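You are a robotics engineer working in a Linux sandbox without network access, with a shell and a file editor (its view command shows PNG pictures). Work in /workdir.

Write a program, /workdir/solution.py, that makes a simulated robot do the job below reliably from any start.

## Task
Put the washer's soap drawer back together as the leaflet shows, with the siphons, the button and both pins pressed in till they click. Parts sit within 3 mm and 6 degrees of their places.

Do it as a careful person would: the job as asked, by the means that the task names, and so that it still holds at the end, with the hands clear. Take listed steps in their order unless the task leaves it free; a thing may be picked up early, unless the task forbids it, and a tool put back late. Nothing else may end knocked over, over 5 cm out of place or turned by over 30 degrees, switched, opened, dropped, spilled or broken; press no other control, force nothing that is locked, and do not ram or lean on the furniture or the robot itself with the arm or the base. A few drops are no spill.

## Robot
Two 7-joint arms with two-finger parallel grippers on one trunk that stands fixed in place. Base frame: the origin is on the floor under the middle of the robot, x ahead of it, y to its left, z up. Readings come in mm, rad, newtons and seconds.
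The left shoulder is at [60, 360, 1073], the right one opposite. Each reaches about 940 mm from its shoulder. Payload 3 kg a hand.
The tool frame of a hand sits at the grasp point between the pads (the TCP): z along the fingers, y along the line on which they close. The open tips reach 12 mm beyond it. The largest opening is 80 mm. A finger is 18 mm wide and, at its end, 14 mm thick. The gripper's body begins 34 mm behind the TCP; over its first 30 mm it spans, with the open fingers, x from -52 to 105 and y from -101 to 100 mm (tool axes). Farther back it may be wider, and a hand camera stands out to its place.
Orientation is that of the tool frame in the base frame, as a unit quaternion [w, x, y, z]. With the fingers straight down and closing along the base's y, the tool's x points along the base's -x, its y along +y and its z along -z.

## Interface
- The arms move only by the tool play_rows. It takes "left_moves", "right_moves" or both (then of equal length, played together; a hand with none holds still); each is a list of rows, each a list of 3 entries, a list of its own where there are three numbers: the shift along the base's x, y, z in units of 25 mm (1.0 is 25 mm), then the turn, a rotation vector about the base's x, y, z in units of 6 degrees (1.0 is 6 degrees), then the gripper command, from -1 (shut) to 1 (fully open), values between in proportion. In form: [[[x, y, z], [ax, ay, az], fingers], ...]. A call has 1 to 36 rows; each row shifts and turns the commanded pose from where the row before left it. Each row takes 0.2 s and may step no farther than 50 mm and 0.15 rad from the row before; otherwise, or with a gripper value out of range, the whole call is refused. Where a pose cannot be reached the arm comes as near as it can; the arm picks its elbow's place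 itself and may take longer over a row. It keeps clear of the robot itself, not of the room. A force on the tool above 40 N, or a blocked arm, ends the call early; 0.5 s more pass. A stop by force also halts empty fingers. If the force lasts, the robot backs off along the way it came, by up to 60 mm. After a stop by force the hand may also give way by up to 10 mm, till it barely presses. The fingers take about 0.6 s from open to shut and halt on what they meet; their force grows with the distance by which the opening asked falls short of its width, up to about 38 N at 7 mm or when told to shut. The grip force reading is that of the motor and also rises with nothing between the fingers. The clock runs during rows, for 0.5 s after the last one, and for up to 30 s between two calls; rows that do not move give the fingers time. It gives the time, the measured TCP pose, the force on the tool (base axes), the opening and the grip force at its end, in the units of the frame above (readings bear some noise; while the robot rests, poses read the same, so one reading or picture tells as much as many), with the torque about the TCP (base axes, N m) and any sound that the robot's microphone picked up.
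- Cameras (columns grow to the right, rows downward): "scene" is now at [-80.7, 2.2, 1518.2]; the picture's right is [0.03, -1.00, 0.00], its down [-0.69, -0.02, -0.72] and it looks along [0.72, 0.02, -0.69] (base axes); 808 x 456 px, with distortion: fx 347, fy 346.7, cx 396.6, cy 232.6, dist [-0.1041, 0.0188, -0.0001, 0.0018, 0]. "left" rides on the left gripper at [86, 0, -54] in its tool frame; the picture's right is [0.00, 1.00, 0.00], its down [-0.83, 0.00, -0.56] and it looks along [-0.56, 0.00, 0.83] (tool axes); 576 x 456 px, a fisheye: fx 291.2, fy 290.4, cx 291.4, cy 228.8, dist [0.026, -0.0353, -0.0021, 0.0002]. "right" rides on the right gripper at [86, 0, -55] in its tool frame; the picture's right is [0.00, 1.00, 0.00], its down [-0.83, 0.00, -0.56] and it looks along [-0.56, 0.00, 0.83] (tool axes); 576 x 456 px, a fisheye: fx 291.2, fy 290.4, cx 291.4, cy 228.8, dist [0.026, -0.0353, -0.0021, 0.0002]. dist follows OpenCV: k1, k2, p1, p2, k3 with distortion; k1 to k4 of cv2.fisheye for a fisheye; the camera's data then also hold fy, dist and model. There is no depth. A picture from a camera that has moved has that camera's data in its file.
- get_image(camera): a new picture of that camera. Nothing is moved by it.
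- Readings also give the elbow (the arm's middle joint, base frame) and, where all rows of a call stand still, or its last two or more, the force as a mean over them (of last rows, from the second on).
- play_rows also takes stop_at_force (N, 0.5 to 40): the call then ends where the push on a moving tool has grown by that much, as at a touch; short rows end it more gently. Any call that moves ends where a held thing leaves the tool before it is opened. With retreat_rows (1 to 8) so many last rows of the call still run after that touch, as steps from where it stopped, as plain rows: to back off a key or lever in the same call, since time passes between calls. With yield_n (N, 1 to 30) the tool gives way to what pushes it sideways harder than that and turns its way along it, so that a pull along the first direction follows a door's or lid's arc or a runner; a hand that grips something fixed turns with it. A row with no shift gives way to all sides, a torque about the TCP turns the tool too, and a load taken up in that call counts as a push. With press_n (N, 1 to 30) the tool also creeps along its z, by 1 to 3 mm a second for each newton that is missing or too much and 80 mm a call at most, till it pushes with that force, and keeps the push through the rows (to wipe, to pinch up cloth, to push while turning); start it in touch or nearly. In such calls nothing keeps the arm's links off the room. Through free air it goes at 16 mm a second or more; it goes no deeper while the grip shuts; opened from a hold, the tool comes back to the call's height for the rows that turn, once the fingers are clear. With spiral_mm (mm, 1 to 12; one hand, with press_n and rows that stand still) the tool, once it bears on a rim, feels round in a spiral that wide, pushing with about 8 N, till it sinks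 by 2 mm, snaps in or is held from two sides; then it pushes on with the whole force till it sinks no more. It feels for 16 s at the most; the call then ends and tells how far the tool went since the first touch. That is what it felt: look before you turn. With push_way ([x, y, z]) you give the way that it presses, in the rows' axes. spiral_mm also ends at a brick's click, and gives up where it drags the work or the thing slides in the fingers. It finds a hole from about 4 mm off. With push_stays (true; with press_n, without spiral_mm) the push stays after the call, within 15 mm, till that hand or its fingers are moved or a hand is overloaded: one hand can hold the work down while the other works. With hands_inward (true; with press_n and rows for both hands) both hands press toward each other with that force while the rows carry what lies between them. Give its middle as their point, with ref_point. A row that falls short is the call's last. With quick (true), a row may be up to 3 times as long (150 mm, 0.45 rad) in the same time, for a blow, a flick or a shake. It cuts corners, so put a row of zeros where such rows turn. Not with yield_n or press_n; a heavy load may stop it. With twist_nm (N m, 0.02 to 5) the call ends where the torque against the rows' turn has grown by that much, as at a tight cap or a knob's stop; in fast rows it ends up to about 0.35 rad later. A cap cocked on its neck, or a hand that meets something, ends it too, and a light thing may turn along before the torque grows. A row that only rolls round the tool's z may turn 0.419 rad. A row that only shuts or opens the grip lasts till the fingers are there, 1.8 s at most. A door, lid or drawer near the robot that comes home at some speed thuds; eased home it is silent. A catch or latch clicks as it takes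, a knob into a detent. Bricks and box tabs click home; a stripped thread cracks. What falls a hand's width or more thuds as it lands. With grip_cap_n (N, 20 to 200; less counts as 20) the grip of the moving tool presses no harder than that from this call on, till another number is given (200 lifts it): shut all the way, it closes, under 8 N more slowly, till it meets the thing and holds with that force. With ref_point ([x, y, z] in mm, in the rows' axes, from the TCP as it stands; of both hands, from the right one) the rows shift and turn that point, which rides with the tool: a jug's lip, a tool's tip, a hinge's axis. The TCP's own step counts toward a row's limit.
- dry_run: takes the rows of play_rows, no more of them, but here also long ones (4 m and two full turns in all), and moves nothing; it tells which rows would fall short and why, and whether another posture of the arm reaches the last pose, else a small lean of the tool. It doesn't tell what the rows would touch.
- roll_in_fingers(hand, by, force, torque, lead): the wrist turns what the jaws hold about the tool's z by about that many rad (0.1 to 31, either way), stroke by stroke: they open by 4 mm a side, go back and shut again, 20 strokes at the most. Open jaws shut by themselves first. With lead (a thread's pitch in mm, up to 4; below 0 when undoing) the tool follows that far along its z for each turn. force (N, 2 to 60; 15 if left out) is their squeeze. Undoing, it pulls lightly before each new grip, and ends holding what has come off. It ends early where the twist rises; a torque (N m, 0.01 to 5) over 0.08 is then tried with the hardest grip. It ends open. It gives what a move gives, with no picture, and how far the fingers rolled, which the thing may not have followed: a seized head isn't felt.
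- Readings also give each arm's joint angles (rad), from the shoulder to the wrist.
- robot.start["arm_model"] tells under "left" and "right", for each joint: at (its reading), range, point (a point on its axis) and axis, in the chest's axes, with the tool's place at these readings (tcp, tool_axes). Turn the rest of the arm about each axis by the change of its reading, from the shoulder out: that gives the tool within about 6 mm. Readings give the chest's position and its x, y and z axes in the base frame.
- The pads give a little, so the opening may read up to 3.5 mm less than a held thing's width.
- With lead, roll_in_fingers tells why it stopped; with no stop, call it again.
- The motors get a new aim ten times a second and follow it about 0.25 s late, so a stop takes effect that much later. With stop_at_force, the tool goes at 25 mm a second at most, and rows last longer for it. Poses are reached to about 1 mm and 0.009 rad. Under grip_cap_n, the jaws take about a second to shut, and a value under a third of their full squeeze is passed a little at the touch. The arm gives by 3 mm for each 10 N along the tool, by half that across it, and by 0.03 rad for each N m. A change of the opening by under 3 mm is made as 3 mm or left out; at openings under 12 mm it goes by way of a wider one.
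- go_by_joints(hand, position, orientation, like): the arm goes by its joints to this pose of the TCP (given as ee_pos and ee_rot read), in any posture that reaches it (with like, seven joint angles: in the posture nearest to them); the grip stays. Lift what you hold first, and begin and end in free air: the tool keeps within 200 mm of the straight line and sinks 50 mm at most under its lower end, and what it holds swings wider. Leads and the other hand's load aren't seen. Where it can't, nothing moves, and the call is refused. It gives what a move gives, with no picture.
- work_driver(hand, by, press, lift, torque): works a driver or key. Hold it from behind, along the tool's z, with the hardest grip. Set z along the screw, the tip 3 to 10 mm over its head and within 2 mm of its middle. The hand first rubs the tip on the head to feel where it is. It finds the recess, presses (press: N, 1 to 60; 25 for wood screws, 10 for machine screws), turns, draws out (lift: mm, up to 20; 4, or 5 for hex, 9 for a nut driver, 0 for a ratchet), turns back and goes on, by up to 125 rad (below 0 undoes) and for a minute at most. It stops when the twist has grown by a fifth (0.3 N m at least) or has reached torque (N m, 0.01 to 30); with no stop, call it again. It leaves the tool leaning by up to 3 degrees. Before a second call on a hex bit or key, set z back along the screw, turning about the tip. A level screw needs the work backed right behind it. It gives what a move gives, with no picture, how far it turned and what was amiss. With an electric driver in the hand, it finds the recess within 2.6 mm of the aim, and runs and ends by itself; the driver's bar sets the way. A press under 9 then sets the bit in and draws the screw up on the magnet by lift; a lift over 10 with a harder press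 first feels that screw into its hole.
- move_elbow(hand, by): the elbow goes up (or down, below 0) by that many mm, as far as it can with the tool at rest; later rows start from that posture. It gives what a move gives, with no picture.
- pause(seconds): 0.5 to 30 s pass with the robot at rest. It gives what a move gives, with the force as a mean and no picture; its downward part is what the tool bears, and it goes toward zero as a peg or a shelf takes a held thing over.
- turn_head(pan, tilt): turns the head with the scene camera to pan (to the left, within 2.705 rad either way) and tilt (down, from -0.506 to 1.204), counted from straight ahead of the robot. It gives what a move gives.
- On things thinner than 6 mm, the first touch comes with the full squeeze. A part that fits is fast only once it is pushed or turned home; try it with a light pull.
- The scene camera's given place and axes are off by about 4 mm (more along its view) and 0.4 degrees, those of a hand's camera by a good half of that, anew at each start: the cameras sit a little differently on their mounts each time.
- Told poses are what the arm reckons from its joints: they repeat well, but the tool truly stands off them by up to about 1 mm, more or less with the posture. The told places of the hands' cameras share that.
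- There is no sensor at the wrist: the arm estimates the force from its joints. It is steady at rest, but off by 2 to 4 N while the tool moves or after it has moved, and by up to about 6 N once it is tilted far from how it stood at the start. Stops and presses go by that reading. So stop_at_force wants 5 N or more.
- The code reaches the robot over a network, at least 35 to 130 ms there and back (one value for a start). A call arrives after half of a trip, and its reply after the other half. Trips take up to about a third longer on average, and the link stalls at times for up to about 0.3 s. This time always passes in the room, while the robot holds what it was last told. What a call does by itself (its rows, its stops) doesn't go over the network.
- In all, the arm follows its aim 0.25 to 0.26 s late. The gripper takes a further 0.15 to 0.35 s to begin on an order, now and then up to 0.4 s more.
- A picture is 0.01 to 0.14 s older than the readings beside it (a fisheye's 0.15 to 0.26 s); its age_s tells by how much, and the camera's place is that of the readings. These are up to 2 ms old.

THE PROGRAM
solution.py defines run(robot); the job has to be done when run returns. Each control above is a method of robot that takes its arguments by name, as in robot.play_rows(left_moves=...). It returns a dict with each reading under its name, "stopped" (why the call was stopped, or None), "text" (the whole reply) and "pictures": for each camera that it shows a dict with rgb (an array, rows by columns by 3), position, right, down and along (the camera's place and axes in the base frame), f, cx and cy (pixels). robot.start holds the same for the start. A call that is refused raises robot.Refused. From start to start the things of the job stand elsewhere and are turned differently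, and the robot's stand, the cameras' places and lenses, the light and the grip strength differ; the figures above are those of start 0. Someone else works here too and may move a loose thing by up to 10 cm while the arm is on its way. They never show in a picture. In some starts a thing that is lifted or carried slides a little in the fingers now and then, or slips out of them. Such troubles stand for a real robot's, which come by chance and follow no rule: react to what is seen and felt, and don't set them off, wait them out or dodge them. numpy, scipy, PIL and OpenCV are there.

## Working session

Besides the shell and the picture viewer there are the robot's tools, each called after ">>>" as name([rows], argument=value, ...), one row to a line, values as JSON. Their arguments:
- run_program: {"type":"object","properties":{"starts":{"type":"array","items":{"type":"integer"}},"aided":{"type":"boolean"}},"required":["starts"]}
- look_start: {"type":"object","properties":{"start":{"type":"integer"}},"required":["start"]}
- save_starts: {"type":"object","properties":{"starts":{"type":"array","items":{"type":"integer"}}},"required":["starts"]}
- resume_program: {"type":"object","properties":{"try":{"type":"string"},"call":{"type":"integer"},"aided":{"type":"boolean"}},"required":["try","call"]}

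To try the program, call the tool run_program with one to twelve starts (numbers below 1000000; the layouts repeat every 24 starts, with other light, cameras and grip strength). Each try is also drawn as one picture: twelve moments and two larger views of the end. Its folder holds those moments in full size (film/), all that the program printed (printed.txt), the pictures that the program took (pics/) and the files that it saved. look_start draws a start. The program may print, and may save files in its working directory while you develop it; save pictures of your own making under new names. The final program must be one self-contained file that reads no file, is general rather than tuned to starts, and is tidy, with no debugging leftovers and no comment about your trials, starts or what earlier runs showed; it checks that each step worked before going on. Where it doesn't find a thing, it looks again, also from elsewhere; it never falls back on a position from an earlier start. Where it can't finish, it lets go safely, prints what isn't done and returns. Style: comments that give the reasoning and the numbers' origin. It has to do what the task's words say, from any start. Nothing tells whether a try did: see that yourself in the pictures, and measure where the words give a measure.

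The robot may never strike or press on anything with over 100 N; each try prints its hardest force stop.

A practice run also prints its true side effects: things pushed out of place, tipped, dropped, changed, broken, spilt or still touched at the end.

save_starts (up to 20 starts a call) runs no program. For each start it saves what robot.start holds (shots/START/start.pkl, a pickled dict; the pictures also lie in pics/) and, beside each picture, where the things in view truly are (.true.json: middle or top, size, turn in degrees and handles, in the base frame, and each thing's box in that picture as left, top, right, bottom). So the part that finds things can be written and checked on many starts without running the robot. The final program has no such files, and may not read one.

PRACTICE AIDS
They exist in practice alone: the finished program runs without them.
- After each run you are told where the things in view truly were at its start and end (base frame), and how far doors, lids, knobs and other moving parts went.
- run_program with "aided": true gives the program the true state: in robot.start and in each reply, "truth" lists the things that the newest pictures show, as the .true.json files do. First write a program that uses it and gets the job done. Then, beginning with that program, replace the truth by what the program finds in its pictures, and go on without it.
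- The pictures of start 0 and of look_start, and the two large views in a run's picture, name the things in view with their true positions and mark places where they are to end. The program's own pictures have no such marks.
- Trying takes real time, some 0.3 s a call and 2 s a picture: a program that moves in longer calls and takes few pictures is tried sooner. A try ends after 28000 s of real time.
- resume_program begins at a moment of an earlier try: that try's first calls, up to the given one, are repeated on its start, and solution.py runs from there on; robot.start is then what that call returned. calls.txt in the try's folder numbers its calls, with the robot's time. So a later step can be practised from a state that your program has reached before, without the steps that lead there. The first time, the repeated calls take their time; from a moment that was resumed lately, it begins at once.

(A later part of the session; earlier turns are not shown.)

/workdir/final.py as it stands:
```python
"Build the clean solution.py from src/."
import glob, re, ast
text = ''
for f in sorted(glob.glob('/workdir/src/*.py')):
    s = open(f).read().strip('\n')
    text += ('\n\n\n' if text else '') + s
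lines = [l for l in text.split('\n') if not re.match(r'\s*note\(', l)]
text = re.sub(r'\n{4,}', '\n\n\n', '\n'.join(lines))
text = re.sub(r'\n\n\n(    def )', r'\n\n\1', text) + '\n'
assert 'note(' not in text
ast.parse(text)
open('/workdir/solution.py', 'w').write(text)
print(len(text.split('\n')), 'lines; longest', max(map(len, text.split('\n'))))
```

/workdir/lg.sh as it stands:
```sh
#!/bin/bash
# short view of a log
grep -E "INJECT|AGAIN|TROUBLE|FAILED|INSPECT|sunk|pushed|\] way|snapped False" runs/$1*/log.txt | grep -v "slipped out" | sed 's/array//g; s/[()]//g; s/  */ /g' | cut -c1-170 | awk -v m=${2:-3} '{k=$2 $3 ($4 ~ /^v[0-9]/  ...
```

>>> run_program(starts=[126,133,132,157,114,115,116,117,118,119,120,121])

```text
start 126: the program ran to its end; ended at 995 s after 502 calls; force stops 0; side effects: none; picture: runs/036_start126/film.png
truly, at the start (base frame, mm): soap drawer body middle [600.0, 19.0, 772.0], turned 24.0 degrees; strainer middle [679.0, 295.0, 778.0], turned -101.0 degrees; gel gate middle [669.0, 246.0, 779.0], turned -101.0 degrees; prewash divider middle [689.0, 344.0, 778.0], turned -101.0 degrees; softener cup middle [530.0, 364.0, 762.0], turned 156.0 degrees; bleach cup middle [455.0, 227.0, 762.0], turned 46.0 degrees; cup cover middle [378.0, -10.0, 749.0], turned -67.0 degrees; drawer front middle [655.0, -206.0, 775.0], turned 88.0 degrees; softener siphon middle [474.0, -156.0, 751.0], turned 59.0 degrees; bleach siphon middle [418.0, -319.0, 751.0], turned -72.0 degrees; release button middle [686.0, -124.0, 751.0], turned -169.0 degrees; locking pin middle [770.0, -246.0, 748.0], turned -109.0 degrees; locking pin middle [763.0, -453.0, 748.0], turned 41.0 degrees; pin holder middle [580.0, -400.0,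 752.0], turned -90.0 degrees; leaflet middle [853.0, 17.0, 873.0], turned -90.0 degrees; draining block middle [679.0, 295.0, 751.0], turned -101.0 degrees
truly, at the end (base frame, mm): soap drawer body middle [574.0, 50.0, 772.0], turned -168.0 degrees; strainer middle [662.0, 97.0, 776.0], turned -168.0 degrees; gel gate middle [597.0, 83.0, 777.0], turned -168.0 degrees; prewash divider middle [538.0, 70.0, 777.0], turned -168.0 degrees; softener cup middle [617.0, 19.0, 766.0], turned -168.0 degrees; bleach cup middle [551.0, 5.0, 766.0], turned 12.0 degrees; cup cover middle [584.0, 12.0, 804.0], turned 12.0 degrees; drawer front middle [459.0, 26.0, 775.0], turned -169.0 degrees; softener siphon middle [617.0, 19.0, 781.0], turned -169.0 degrees; bleach siphon middle [551.0, 5.0, 781.0], turned -170.0 degrees; release button middle [682.0, 33.0, 794.0], turned 92.0 degrees; locking pin middle [483.0, -12.0, 796.0], turned 87.0 degrees; locking pin middle [466.0, 70.0, 796.0], turned 21.0 degrees; pin holder middle [580.0, -400.0, 752.0], turned -90.0 degrees
All parts were fitted.

start 133: the program ran to its end; ended at 917 s after 484 calls; force stops 0; side effects: none; picture: runs/036_start133/film.png
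truly, at the start (base frame, mm): soap drawer body middle [793.0, 130.0, 772.0], turned 59.0 degrees; strainer middle [793.0, 375.0, 778.0], turned -90.0 degrees; gel gate middle [793.0, 325.0, 779.0], turned -90.0 degrees; prewash divider middle [793.0, 425.0, 778.0], turned -90.0 degrees; softener cup middle [891.0, 386.0, 762.0], turned 100.0 degrees; bleach cup middle [685.0, 469.0, 762.0], turned 142.0 degrees; cup cover middle [591.0, 190.0, 749.0], turned -79.0 degrees; drawer front middle [733.0, -71.0, 775.0], turned -94.0 degrees; softener siphon middle [619.0, -113.0, 751.0], turned 109.0 degrees; bleach siphon middle [729.0, -139.0, 751.0], turned -1.0 degrees; release button middle [880.0, -76.0, 751.0], turned -106.0 degrees; locking pin middle [598.0, 19.0, 748.0], turned -157.0 degrees; locking pin middle [550.0, -245.0, 748.0], turned -163.0 degrees; pin holder middle [780.0, -250.0, 752.0], turned -90.0 degrees
truly, at the end (base frame, mm): soap drawer body middle [741.0, 130.0, 772.0], turned -107.0 degrees; strainer middle [741.0, 229.0, 776.0], turned 73.0 degrees; gel gate middle [723.0, 165.0, 777.0], turned 73.0 degrees; prewash divider middle [705.0, 108.0, 777.0], turned 73.0 degrees; softener cup middle [788.0, 154.0, 766.0], turned -107.0 degrees; bleach cup middle [768.0, 87.0, 766.0], turned -107.0 degrees; cup cover middle [778.0, 120.0, 804.0], turned 73.0 degrees; drawer front middle [707.0, 18.0, 775.0], turned -106.0 degrees; softener siphon middle [788.0, 154.0, 781.0], turned -98.0 degrees; bleach siphon middle [768.0, 87.0, 781.0], turned -134.0 degrees; release button middle [807.0, 217.0, 794.0], turned 145.0 degrees; locking pin middle [671.0, 45.0, 796.0], turned -161.0 degrees; locking pin middle [752.0, 21.0, 796.0],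 turned -179.0 degrees
All parts were fitted.

start 132: the program ran to its end; ended at 929 s after 479 calls; force stops 0; side effects: none; picture: runs/036_start132/film.png
truly, at the start (base frame, mm): soap drawer body middle [797.0, 30.0, 772.0], turned 138.0 degrees; strainer middle [735.0, 294.0, 778.0], turned -113.0 degrees; gel gate middle [716.0, 248.0, 779.0], turned -113.0 degrees; prewash divider middle [755.0, 341.0, 778.0], turned -113.0 degrees; softener cup middle [562.0, 383.0, 762.0], turned 172.0 degrees; bleach cup middle [592.0, 150.0, 762.0], turned 109.0 degrees; cup cover middle [571.0, -9.0, 749.0], turned 60.0 degrees; drawer front middle [836.0, -205.0, 775.0], turned -170.0 degrees; softener siphon middle [677.0, -162.0, 751.0], turned 109.0 degrees; bleach siphon middle [741.0, -186.0, 751.0], turned -83.0 degrees; release button middle [676.0, -244.0, 751.0], turned -141.0 degrees; locking pin middle [572.0, -376.0, 748.0], turned -80.0 degrees; locking pin middle [543.0, -310.0, 748.0], turned -149.0 degrees; draining block middle [735.0, 294.0, 751.0], turned -113.0 degrees; pin holder middle [780.0, -350.0, 752.0], turned -90.0 degrees
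truly, at the end (base frame, mm): soap drawer body middle [709.0, 50.0, 772.0], turned -121.0 degrees; strainer middle [734.0, 146.0, 776.0], turned 59.0 degrees; gel gate middle [700.0, 89.0, 777.0], turned 59.0 degrees; prewash divider middle [669.0, 37.0, 777.0], turned 59.0 degrees; softener cup middle [760.0, 61.0, 766.0], turned 59.0 degrees; bleach cup middle [726.0, 2.0, 766.0], turned -120.0 degrees; cup cover middle [743.0, 31.0, 804.0], turned -121.0 degrees; drawer front middle [649.0, -51.0, 775.0], turned -121.0 degrees; softener siphon middle [760.0, 61.0, 781.0], turned -122.0 degrees; bleach siphon middle [726.0, 2.0, 781.0], turned -130.0 degrees; release button middle [795.0, 118.0, 794.0], turned 140.0 degrees; locking pin middle [693.0, -59.0, 796.0], turned 148.0 degrees; locking pin middle [621.0, -15.0, 796.0], turned 134.0 degrees
All parts were fitted.

start 157: the program ran to its end; ended at 923 s after 480 calls; force stops 0; side effects: none; picture: runs/036_start157/film.png
truly, at the start (base frame, mm): soap drawer body middle [793.0, 130.0, 772.0], turned 59.0 degrees; strainer middle [793.0, 375.0, 778.0], turned -90.0 degrees; gel gate middle [793.0, 325.0, 779.0], turned -90.0 degrees; prewash divider middle [793.0, 425.0, 778.0], turned -90.0 degrees; softener cup middle [891.0, 386.0, 762.0], turned 100.0 degrees; bleach cup middle [685.0, 469.0, 762.0], turned 142.0 degrees; cup cover middle [591.0, 190.0, 749.0], turned -79.0 degrees; drawer front middle [733.0, -71.0, 775.0], turned -94.0 degrees; softener siphon middle [619.0, -113.0, 751.0], turned 109.0 degrees; bleach siphon middle [729.0, -139.0, 751.0], turned -1.0 degrees; release button middle [880.0, -76.0, 751.0], turned -106.0 degrees; locking pin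 middle [598.0, 19.0, 748.0], turned -157.0 degrees; locking pin middle [550.0, -245.0, 748.0], turned -163.0 degrees; pin holder middle [780.0, -250.0, 752.0], turned -90.0 degrees; draining block middle [793.0, 375.0, 751.0], turned -90.0 degrees
truly, at the end (base frame, mm): soap drawer body middle [742.0, 129.0, 772.0], turned -107.0 degrees; strainer middle [744.0, 229.0, 776.0], turned 73.0 degrees; gel gate middle [724.0, 165.0, 777.0], turned 73.0 degrees; prewash divider middle [706.0, 108.0, 777.0], turned 73.0 degrees; softener cup middle [790.0, 152.0, 766.0], turned -107.0 degrees; bleach cup middle [769.0, 86.0, 766.0], turned -107.0 degrees; cup cover middle [780.0, 119.0, 804.0], turned 73.0 degrees; drawer front middle [707.0, 17.0, 775.0], turned -107.0 degrees; softener siphon middle [790.0, 152.0, 781.0], turned -92.0 degrees; bleach siphon middle [769.0, 86.0, 781.0], turned -98.0 degrees; release button middle [810.0, 216.0, 794.0], turned 165.0 degrees; locking pin middle [672.0, 45.0, 796.0], turned 155.0 degrees; locking pin middle [753.0, 20.0, 796.0], turned 180.0 degrees
All parts were fitted.

start 114: the program ran to its end; ended at 782 s after 418 calls; force stops 0; side effects: none; picture: runs/036_start114/film.png
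truly, at the start (base frame, mm): soap drawer body middle [730.0, -14.0, 772.0], turned -105.0 degrees; strainer middle [781.0, 293.0, 778.0], turned -114.0 degrees; gel gate middle [760.0, 248.0, 779.0], turned -114.0 degrees; prewash divider middle [802.0, 339.0, 778.0], turned -114.0 degrees; softener cup middle [508.0, 127.0, 762.0], turned -174.0 degrees; bleach cup middle [588.0, 268.0, 762.0], turned -120.0 degrees; cup cover middle [505.0, -132.0, 749.0], turned 157.0 degrees; drawer front middle [842.0, -308.0, 775.0], turned 94.0 degrees; softener siphon middle [509.0, -267.0, 751.0], turned -117.0 degrees; bleach siphon middle [654.0, -497.0, 751.0], turned 26.0 degrees; release button middle [652.0, -216.0, 751.0], turned -5.0 degrees; locking pin middle [727.0, -355.0, 748.0], turned -87.0 degrees; locking pin middle [673.0, -282.0, 748.0], turned -118.0 degrees; draining block middle [781.0, 293.0, 751.0], turned -114.0 degrees; pin holder middle [680.0, -400.0, 752.0], turned -90.0 degrees
truly, at the end (base frame, mm): soap drawer body middle [698.0, 24.0, 772.0], turned -120.0 degrees; strainer middle [721.0, 120.0, 776.0], turned 60.0 degrees; gel gate middle [688.0, 62.0, 777.0], turned 60.0 degrees; prewash divider middle [659.0, 10.0, 777.0], turned 60.0 degrees; softener cup middle [749.0, 36.0, 766.0], turned -120.0 degrees; bleach cup middle [715.0, -25.0, 766.0], turned -120.0 degrees; cup cover middle [732.0, 5.0, 804.0], turned -120.0 degrees; drawer front middle [639.0, -78.0, 775.0], turned -120.0 degrees; softener siphon middle [749.0, 36.0, 781.0], turned -75.0 degrees; bleach siphon middle [715.0, -25.0, 781.0], turned -129.0 degrees; release button middle [783.0, 93.0, 794.0], turned 150.0 degrees; locking pin middle [611.0, -43.0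, 796.0], turned 161.0 degrees; locking pin middle [683.0, -85.0, 796.0], turned 158.0 degrees; pin holder middle [680.0, -400.0, 752.0], turned -90.0 degrees
All parts were fitted.

start 115: the program ran to its end; ended at 792 s after 423 calls; force stops 0; side effects: none; picture: runs/036_start115/film.png
truly, at the start (base frame, mm): soap drawer body middle [788.0, 115.0, 772.0], turned 106.0 degrees; strainer middle [724.0, 346.0, 778.0], turned -90.0 degrees; gel gate middle [724.0, 296.0, 779.0], turned -90.0 degrees; prewash divider middle [724.0, 396.0, 778.0], turned -90.0 degrees; softener cup middle [882.0, 344.0, 762.0], turned -37.0 degrees; bleach cup middle [591.0, 386.0, 762.0], turned -129.0 degrees; cup cover middle [610.0, 65.0, 749.0], turned -90.0 degrees; drawer front middle [637.0, -162.0, 775.0], turned 118.0 degrees; softener siphon middle [803.0, -120.0, 751.0], turned -156.0 degrees; bleach siphon middle [563.0, -263.0, 751.0], turned 24.0 degrees; release button middle [639.0, -382.0, 751.0], turned -109.0 degrees; locking pin middle [501.0, -141.0, 748.0], turned -169.0 degrees; locking pin middle [827.0, -189.0, 748.0], turned -36.0 degrees; pin holder middle [730.0, -300.0, 752.0], turned -90.0 degrees; draining block middle [724.0, 346.0, 751.0], turned -90.0 degrees
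truly, at the end (base frame, mm): soap drawer body middle [689.0, 101.0, 772.0], turned -148.0 degrees; strainer middle [755.0, 175.0, 776.0], turned 32.0 degrees; gel gate middle [698.0, 140.0, 777.0], turned 32.0 degrees; prewash divider middle [647.0, 109.0, 777.0], turned 32.0 degrees; softener cup middle [740.0, 88.0, 766.0], turned 32.0 degrees; bleach cup middle [681.0, 51.0, 766.0], turned -148.0 degrees; cup cover middle [711.0, 70.0, 804.0], turned 32.0 degrees; drawer front middle [590.0, 40.0, 775.0], turned -148.0 degrees; softener siphon middle [740.0, 88.0, 781.0], turned -147.0 degrees; bleach siphon middle [681.0, 51.0, 781.0], turned -163.0 degrees; release button middle [797.0, 122.0, 793.0], turned 123.0 degrees; locking pin middle [625.0, 12.0, 796.0], turned 113.0 degrees; locking pin middle [581.0, 84.0, 796.0], turned 133.0 degrees
All parts were fitted.

start 116: the program ran to its end; ended at 779 s after 418 calls; force stops 0; side effects: none; picture: runs/036_start116/film.png
truly, at the start (base frame, mm): soap drawer body middle [674.0, 107.0, 772.0], turned 81.0 degrees; strainer middle [667.0, 338.0, 778.0], turned -96.0 degrees; gel gate middle [662.0, 288.0, 779.0], turned -96.0 degrees; prewash divider middle [673.0, 388.0, 778.0], turned -96.0 degrees; softener cup middle [882.0, 319.0, 762.0], turned -54.0 degrees; bleach cup middle [629.0, 498.0, 762.0], turned 130.0 degrees; cup cover middle [491.0, 315.0, 749.0], turned 69.0 degrees; drawer front middle [592.0, -145.0, 775.0], turned -45.0 degrees; softener siphon middle [669.0, -377.0, 751.0], turned 41.0 degrees; bleach siphon middle [541.0, 17.0, 751.0], turned -72.0 degrees; release button middle [779.0, -119.0, 751.0], turned 72.0 degrees; locking pin middle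 [841.0, -338.0, 748.0], turned 3.0 degrees; locking pin middle [554.0, -326.0, 748.0], turned -179.0 degrees; draining block middle [667.0, 338.0, 751.0], turned -96.0 degrees; pin holder middle [680.0, -300.0, 752.0], turned -90.0 degrees; leaflet middle [968.0, 20.0, 873.0], turned -93.0 degrees
truly, at the end (base frame, mm): soap drawer body middle [676.0, 109.0, 772.0], turned 81.0 degrees; strainer middle [687.0, 11.0, 776.0], turned 81.0 degrees; gel gate middle [698.0, 77.0, 777.0], turned 81.0 degrees; prewash divider middle [707.0, 136.0, 777.0], turned 81.0 degrees; softener cup middle [631.0, 79.0, 766.0], turned 81.0 degrees; bleach cup middle [642.0, 147.0, 766.0], turned -99.0 degrees; cup cover middle [636.0, 113.0, 804.0], turned 81.0 degrees; drawer front middle [693.0, 225.0, 775.0], turned 81.0 degrees; softener siphon middle [631.0, 79.0, 781.0], turned -91.0 degrees; bleach siphon middle [642.0, 147.0, 781.0], turned -92.0 degrees; release button middle [621.0, 13.0, 794.0], turned 172.0 degrees; locking pin middle [650.0, 215.0, 796.0], turned 166.0 degrees; locking pin middle [733.0, 202.0, 796.0], turned 161.0 degrees; draining block middle [667.0, 338.0, 751.0], turned -96.0 degrees
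All parts were fitted.

start 117: the program ran to its end; ended at 844 s after 456 calls; force stops 0; side effects: none; picture: runs/036_start117/film.png
truly, at the start (base frame, mm): soap drawer body middle [619.0, -55.0, 772.0], turned -70.0 degrees; strainer middle [671.0, 201.0, 778.0], turned -86.0 degrees; gel gate middle [675.0, 152.0, 779.0], turned -86.0 degrees; prewash divider middle [668.0, 251.0, 778.0], turned -86.0 degrees; softener cup middle [483.0, 158.0, 762.0], turned -154.0 degrees; bleach cup middle [491.0, 326.0, 762.0], turned 144.0 degrees; cup cover middle [463.0, -44.0, 749.0], turned -90.0 degrees; drawer front middle [782.0, -90.0, 775.0], turned 172.0 degrees; softener siphon middle [692.0, -472.0, 751.0], turned 41.0 degrees; bleach siphon middle [548.0, -267.0, 751.0], turned -94.0 degrees; release button middle [776.0, -454.0, 751.0], turned 0.0 degrees; locking pin middle [496.0, -366.0, 748.0], turned -114.0 degrees; locking pin middle [718.0, -225.0, 748.0], turned -122.0 degrees; draining block middle [671.0, 201.0, 751.0], turned -86.0 degrees; pin holder middle [680.0, -400.0, 752.0], turned -90.0 degrees; leaflet middle [971.0, 98.0, 873.0], turned -81.0 degrees
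truly, at the end (base frame, mm): soap drawer body middle [617.0, -36.0, 772.0], turned -100.0 degrees; strainer middle [605.0, 63.0, 776.0], turned -100.0 degrees; gel gate middle [594.0, -3.0, 777.0], turned -100.0 degrees; prewash divider middle [584.0, -63.0, 777.0], turned -100.0 degrees; softener cup middle [660.0, -7.0, 766.0], turned 80.0 degrees; bleach cup middle [649.0, -75.0, 766.0], turned -100.0 degrees; cup cover middle [656.0, -42.0, 804.0], turned -100.0 degrees; drawer front middle [597.0, -152.0, 775.0], turned -100.0 degrees; softener siphon middle [660.0, -7.0, 781.0], turned -109.0 degrees; bleach siphon middle [649.0, -75.0, 781.0], turned -101.0 degrees; release button middle [672.0, 58.0, 794.0], turned 174.0 degrees; locking pin middle [558.0, -129.0, 796.0], turned 161.0 degrees; locking pin middle [641.0, -143.0, 796.0], turned 179.0 degrees; pin holder middle [680.0, -400.0, 752.0], turned -90.0 degrees
All parts were fitted.

start 118: the program ran to its end; ended at 940 s after 468 calls; force stops 0; side effects: none; picture: runs/036_start118/film.png
truly, at the start (base frame, mm): soap drawer body middle [616.0, 128.0, 772.0], turned -86.0 degrees; strainer middle [631.0, 369.0, 778.0], turned -79.0 degrees; gel gate middle [641.0, 320.0, 779.0], turned -79.0 degrees; prewash divider middle [621.0, 418.0, 778.0], turned -79.0 degrees; softener cup middle [461.0, 504.0, 762.0], turned 49.0 degrees; bleach cup middle [804.0, 431.0, 762.0], turned -147.0 degrees; cup cover middle [446.0, 241.0, 749.0], turned -125.0 degrees; drawer front middle [440.0, 59.0, 775.0], turned -51.0 degrees; softener siphon middle [434.0, -43.0, 751.0], turned 169.0 degrees; bleach siphon middle [509.0, -319.0, 751.0], turned -38.0 degrees;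 release button middle [527.0, -63.0, 751.0], turned 174.0 degrees; locking pin middle [738.0, 5.0, 748.0], turned -73.0 degrees; locking pin middle [740.0, -296.0, 748.0], turned 148.0 degrees; pin holder middle [630.0, -250.0, 752.0], turned -90.0 degrees; draining block middle [631.0, 369.0, 751.0], turned -79.0 degrees
truly, at the end (base frame, mm): soap drawer body middle [537.0, 136.0, 772.0], turned -162.0 degrees; strainer middle [619.0, 192.0, 776.0], turned 18.0 degrees; gel gate middle [556.0, 171.0, 777.0], turned -163.0 degrees; prewash divider middle [498.0, 154.0, 777.0], turned 17.0 degrees; softener cup middle [583.0, 110.0, 766.0], turned 18.0 degrees; bleach cup middle [517.0, 89.0, 766.0], turned -163.0 degrees; cup cover middle [550.0, 100.0, 804.0], turned 18.0 degrees; drawer front middle [425.0, 101.0, 775.0], turned -163.0 degrees; softener siphon middle [583.0, 110.0, 781.0], turned 36.0 degrees; bleach siphon middle [517.0, 89.0, 781.0], turned -161.0 degrees; release button middle [646.0, 130.0, 794.0], turned 94.0 degrees; locking pin middle [427.0, 146.0, 796.0], turned 117.0 degrees; locking pin middle [453.0, 66.0, 796.0], turned -98.0 degrees; draining block middle [631.0, 369.0, 751.0], turned -79.0 degrees
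All parts were fitted.

start 119: the program ran to its end; ended at 761 s after 406 calls; force stops 0; side effects: none; picture: runs/036_start119/film.png
truly, at the start (base frame, mm): soap drawer body middle [706.0, -24.0, 772.0], turned -83.0 degrees; strainer middle [663.0, 295.0, 778.0], turned -67.0 degrees; gel gate middle [683.0, 249.0, 779.0], turned -67.0 degrees; prewash divider middle [644.0, 341.0, 778.0], turned -67.0 degrees; softener cup middle [849.0, 228.0, 762.0], turned -20.0 degrees; bleach cup middle [544.0, 36.0, 762.0], turned 14.0 degrees; cup cover middle [508.0, -107.0, 749.0], turned 82.0 degrees; drawer front middle [625.0, -295.0, 775.0], turned 124.0 degrees; softener siphon middle [773.0, -197.0, 751.0], turned 64.0 degrees; bleach siphon middle [407.0, -131.0, 750.0], turned -152.0 degrees; release button middle [859.0, -409.0, 751.0], turned 106.0 degrees; locking pin middle [815.0, -421.0, 748.0], turned -14.0 degrees; locking pin middle [489.0, -248.0, 748.0], turned -149.0 degrees; draining block middle [663.0, 295.0, 751.0], turned -67.0 degrees; pin holder middle [680.0, -400.0, 752.0], turned -90.0 degrees
truly, at the end (base frame, mm): soap drawer body middle [706.0, -23.0, 772.0], turned -83.0 degrees; strainer middle [666.0, 68.0, 776.0], turned -83.0 degrees; gel gate middle [675.0, 2.0, 777.0], turned -83.0 degrees; prewash divider middle [683.0, -58.0, 777.0], turned -83.0 degrees; softener cup middle [739.0, 18.0, 766.0], turned -83.0 degrees; bleach cup middle [748.0, -51.0, 766.0], turned -82.0 degrees; cup cover middle [745.0, -17.0, 804.0], turned -83.0 degrees; drawer front middle [721.0, -140.0, 775.0], turned -83.0 degrees; softener siphon middle [739.0, 18.0, 781.0], turned -73.0 degrees; bleach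 siphon middle [748.0, -51.0, 781.0], turned 95.0 degrees; release button middle [731.0, 83.0, 794.0], turned 175.0 degrees; locking pin middle [678.0, -130.0, 796.0], turned 175.0 degrees; locking pin middle [761.0, -118.0, 796.0], turned -163.0 degrees; pin holder middle [680.0, -400.0, 752.0], turned -90.0 degrees
All parts were fitted.

start 120: the program ran to its end; ended at 799 s after 414 calls; force stops 0; side effects: none; picture: runs/036_start120/film.png
truly, at the start (base frame, mm): soap drawer body middle [764.0, 7.0, 772.0], turned -104.0 degrees; strainer middle [787.0, 323.0, 778.0], turned -89.0 degrees; gel gate middle [788.0, 273.0, 779.0], turned -89.0 degrees; prewash divider middle [786.0, 373.0, 778.0], turned -89.0 degrees; softener cup middle [787.0, 454.0, 762.0], turned 60.0 degrees; bleach cup middle [669.0, 226.0, 762.0], turned -1.0 degrees; cup cover middle [620.0, -65.0, 749.0], turned -87.0 degrees; drawer front middle [907.0, -243.0, 775.0], turned 77.0 degrees; softener siphon middle [641.0, -345.0, 751.0], turned -39.0 degrees; bleach siphon middle [737.0, -461.0, 751.0], turned 81.0 degrees; release button middle [692.0, -260.0, 751.0], turned 82.0 degrees; locking pin middle [701.0, -205.0, 748.0], turned 153.0 degrees; locking pin middle [625.0, -263.0, 748.0], turned 101.0 degrees; pin holder middle [780.0, -350.0, 752.0], turned -90.0 degrees; draining block middle [787.0, 323.0, 751.0], turned -89.0 degrees
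truly, at the end (base frame, mm): soap drawer body middle [690.0, 29.0, 772.0], turned -88.0 degrees; strainer middle [660.0, 124.0, 776.0], turned 92.0 degrees; gel gate middle [661.0, 57.0, 777.0], turned 92.0 degrees; prewash divider middle [664.0, -3.0, 777.0], turned 92.0 degrees; softener cup middle [728.0, 67.0, 766.0], turned 92.0 degrees; bleach cup middle [730.0, -2.0, 766.0], turned -88.0 degrees; cup cover middle [730.0, 32.0, 804.0], turned 92.0 degrees; drawer front middle [694.0, -88.0, 775.0], turned -88.0 degrees; softener siphon middle [728.0, 67.0, 781.0], turned -89.0 degrees; bleach siphon middle [730.0, -2.0, 781.0], turned -85.0 degrees; release button middle [726.0, 133.0, 794.0], turned -178.0 degrees; locking pin middle [652.0, -73.0, 796.0], turned 168.0 degrees; locking pin middle [736.0, -71.0, 796.0], turned -166.0 degrees
All parts were fitted.

start 121: the program ran to its end; ended at 895 s after 467 calls; force stops 0; side effects: none; picture: runs/036_start121/film.png
truly, at the start (base frame, mm): soap drawer body middle [759.0, 48.0, 772.0], turned -68.0 degrees; strainer middle [858.0, 300.0, 778.0], turned -91.0 degrees; gel gate middle [858.0, 250.0, 779.0], turned -91.0 degrees; prewash divider middle [859.0, 350.0, 778.0], turned -91.0 degrees; softener cup middle [681.0, 255.0, 762.0], turned 111.0 degrees; bleach cup middle [586.0, 439.0, 762.0], turned -25.0 degrees; cup cover middle [572.0, 81.0, 749.0], turned 106.0 degrees; drawer front middle [616.0, -176.0, 775.0], turned 130.0 degrees; softener siphon middle [580.0, -339.0, 751.0], turned 80.0 degrees; bleach siphon middle [781.0, -185.0, 751.0], turned -82.0 degrees; release button middle [844.0, -140.0, 751.0], turned 119.0 degrees; locking pin middle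 [899.0, -118.0, 748.0], turned -68.0 degrees; locking pin middle [605.0, -274.0, 748.0], turned 89.0 degrees; pin holder middle [780.0, -350.0, 752.0], turned -90.0 degrees
truly, at the end (base frame, mm): soap drawer body middle [684.0, 66.0, 772.0], turned -144.0 degrees; strainer middle [745.0, 145.0, 776.0], turned 36.0 degrees; gel gate middle [691.0, 105.0, 777.0], turned 36.0 degrees; prewash divider middle [642.0, 70.0, 777.0], turned 36.0 degrees; softener cup middle [736.0, 57.0, 766.0], turned -144.0 degrees; bleach cup middle [680.0, 16.0, 766.0], turned 36.0 degrees; cup cover middle [708.0, 36.0, 804.0], turned -144.0 degrees; drawer front middle [590.0, -3.0, 775.0], turned -144.0 degrees; softener siphon middle [736.0, 57.0, 781.0], turned -136.0 degrees; bleach siphon middle [680.0, 16.0, 781.0], turned -143.0 degrees; release button middle [790.0, 95.0, 794.0], turned 117.0 degrees; locking pin middle [627.0, -27.0, 796.0], turned 136.0 degrees; locking pin middle [577.0, 41.0, 796.0], turned 118.0 degrees
All parts were fitted.
```

```bash
cd /workdir; for s in 126 133 132 157 114 115 116 117 118 119 120 121; do echo == $s; ./lg.sh 036_start$s | grep -v INSPECT | cut -c1-140; grep -h -E "leant|left the tool|NONE" runs/036_start$s/log.txt | cut -c1-140; done
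```

```text
== 126
[117] TROUBLE the softener cup was not where it had been
[125] AGAIN softener cup v024 0.94 [604. 428.1 763.1] tilt 0 in body [-102.5 -363. 23.1] true []
[276] TROUBLE the front was not where it had been
[287] AGAIN front v059 0.75 [ 567.8 -267.2 774.4] tilt 0 in body [ 77.6 309.8 34.4] true []
[431] AGAIN second pin v087 0.84 [525.6 -78.5 746.8] tilt 91 in body [ 77.7 116.7 6.8] true []
[418]    >> stopped in row 18 (left hand): the held thing left the tool; the commanded pose is now the measured one
== 133
[415] TROUBLE the second pin was not where it had been
[423] AGAIN second pin v081 0.79 [579.4 78.4 747.6] tilt 92 in body [ 100.6 -140.1 7.6] true []
[483] INSPECT divider:0.97/119 gate:0.92/132 strainer:0.78/120 bleach cup:NONE softener cup:NONE bleach siphon:0.68/138 softener siphon:0.73
== 132
[52] AGAIN body v004 0.85 [762. 59.9 767.5] tilt 0 in body [49.9 1.2 27.5] true []
[163] AGAIN softener cup v031 0.84 [562.6 382.5 763.6] tilt 0 in body [-204.6 -294.9 23.6] true []
[165] TROUBLE the softener cup was not where it had been
[173] AGAIN softener cup v036 0.90 [618.4 439.3 763.8] tilt 0 in body [-282. -276.4 23.8] true []
[42]    >> stopped in row 10 (left hand): the held thing left the tool; the commanded pose is now the measured one
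[153]    >> stopped in row 3 (left hand): the held thing left the tool; the commanded pose is now the measured one
== 157
[115] TROUBLE the softener cup was not where it had been
[123] AGAIN softener cup v024 0.81 [921.1 333.8 761.5] tilt 0 in body [-243.1 110. 21.5] true []
== 114
[190] TROUBLE the softener siphon was not where it had been
[198] AGAIN softener siphon v038 0.93 [ 459.8 -266.1 751.5] tilt 86 in body [372.1 -58.9 11.5] true []
[417] INSPECT divider:0.98/122 gate:0.96/133 strainer:0.89/131 bleach cup:0.54/89 softener cup:NONE bleach siphon:0.81/133 softener siphon:0
== 115
[422] INSPECT divider:0.95/142 gate:0.88/133 strainer:0.85/117 bleach cup:NONE softener cup:0.45/107 bleach siphon:0.64/137 softener siphon:
== 116
== 117
[264] TROUBLE the fingers closed to 0.0 mm on the button, not 22
[274] TROUBLE the fingers closed to 0.0 mm on the button, not 22
[288] AGAIN button v052 0.73 [ 530.3 -244.6 750.4] tilt 90 in body [223. -49.9 10.4] true []
== 118
[181] AGAIN softener siphon v035 0.90 [ 438.1 -100.8 749.4] tilt 86 in body [ 222.2 -191. 9.4] true []
[355] AGAIN first pin v070 0.71 [ 514.9 -174.7 747.4] tilt 92 in body [ 301.4 -119.2 7.4] true []
[357] TROUBLE the first pin was not where it had been
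[365] AGAIN first pin v075 0.66 [ 445.8 -198.1 746.4] tilt 95 in body [ 320.7 -189.6 6.4] true []
[365] way first pin left pinch w6 o18 lean15 [-8.3 0. 8.8] [ 1. 0. -0.2]
[168]    >> stopped in row 8 (left hand): the held thing left the tool; the commanded pose is now the measured one
[342]    >> stopped in row 5 (left hand): the held thing left the tool; the commanded pose is now the measured one
== 119
== 120
[130] TROUBLE the softener cup was not where it had been
[138] AGAIN softener cup v026 0.82 [845.1 449.7 762.8] tilt 0 in body [-411.2 170.8 22.8] true []
[291] way front right seat w8 o24 lean20 [ 6.9 0. 73.9] [-0. -0.3 -0.9]
[313] AGAIN front v062 0.78 [ 849.2 -205.9 774.8] tilt 0 in body [245.4 149.7 34.8] true []
[313] way front right seat w8 o24 lean10 [ 6.9 0. 72.9] [-0. -0.2 -1. ]
[303]    >> stopped in row 8 (right hand): the held thing left the tool; the commanded pose is now the measured one
== 121
[353] TROUBLE the fingers closed to 14.4 mm on the first pin, not 6
[361] AGAIN first pin v072 0.78 [ 896.5 -117.5 746.6] tilt 92 in body [-51.9 273.5 6.6] true []
```

```bash
cd /workdir && diff -r src tmp/src_036 && echo same; python final.py; wc -l solution.py; awk 'length>120' solution.py | wc -l; python -c "import ast;ast.parse(open('solution.py').read())"; grep -n "note(\|open(\|start [0-9]" solution.py | head -20
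```

```text
same
2023 lines; longest 120
2022 solution.py
0
```

```bash
cd /workdir && ./lg.sh 036_start117 | head -150
```

```text
[264] TROUBLE the fingers closed to 0.0 mm on the button, not 22
[274] TROUBLE the fingers closed to 0.0 mm on the button, not 22
[288] AGAIN button v052 0.73 [ 530.3 -244.6 750.4] tilt 90 in body [223. -49.9 10.4] true []
[455] INSPECT divider:0.93/123 gate:0.97/138 strainer:0.84/116 bleach cup:0.57/74 softener cup:0.47/110 bleach siphon:0.71/140 softener siphon:0.79/141 cover:0.83/1173 bu
```

```bash
cd /workdir && ls -d */036* runs/* 2>/dev/null | tail -15; cat lg.sh
```

```text
runs/036_start118
runs/036_start119
runs/036_start119
runs/036_start120
runs/036_start120
runs/036_start121
runs/036_start121
runs/036_start126
runs/036_start126
runs/036_start132
runs/036_start132
runs/036_start133
runs/036_start133
runs/036_start157
runs/036_start157
#!/bin/bash
# short view of a log
grep -E "INJECT|AGAIN|TROUBLE|FAILED|INSPECT|sunk|pushed|\] way|snapped False" runs/$1*/log.txt | grep -v "slipped out" | sed 's/array//g; s/[()]//g; s/  */ /g' | cut -c1-170 | awk -v m=${2:-3} '{k=$2 $3 ($4 ~ /^v[0-9]/ ? "" : $4) ($2=="TROUBLE" ? $5 $6 : ""); c[k]++; if (c[k]<=m) print}'
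```

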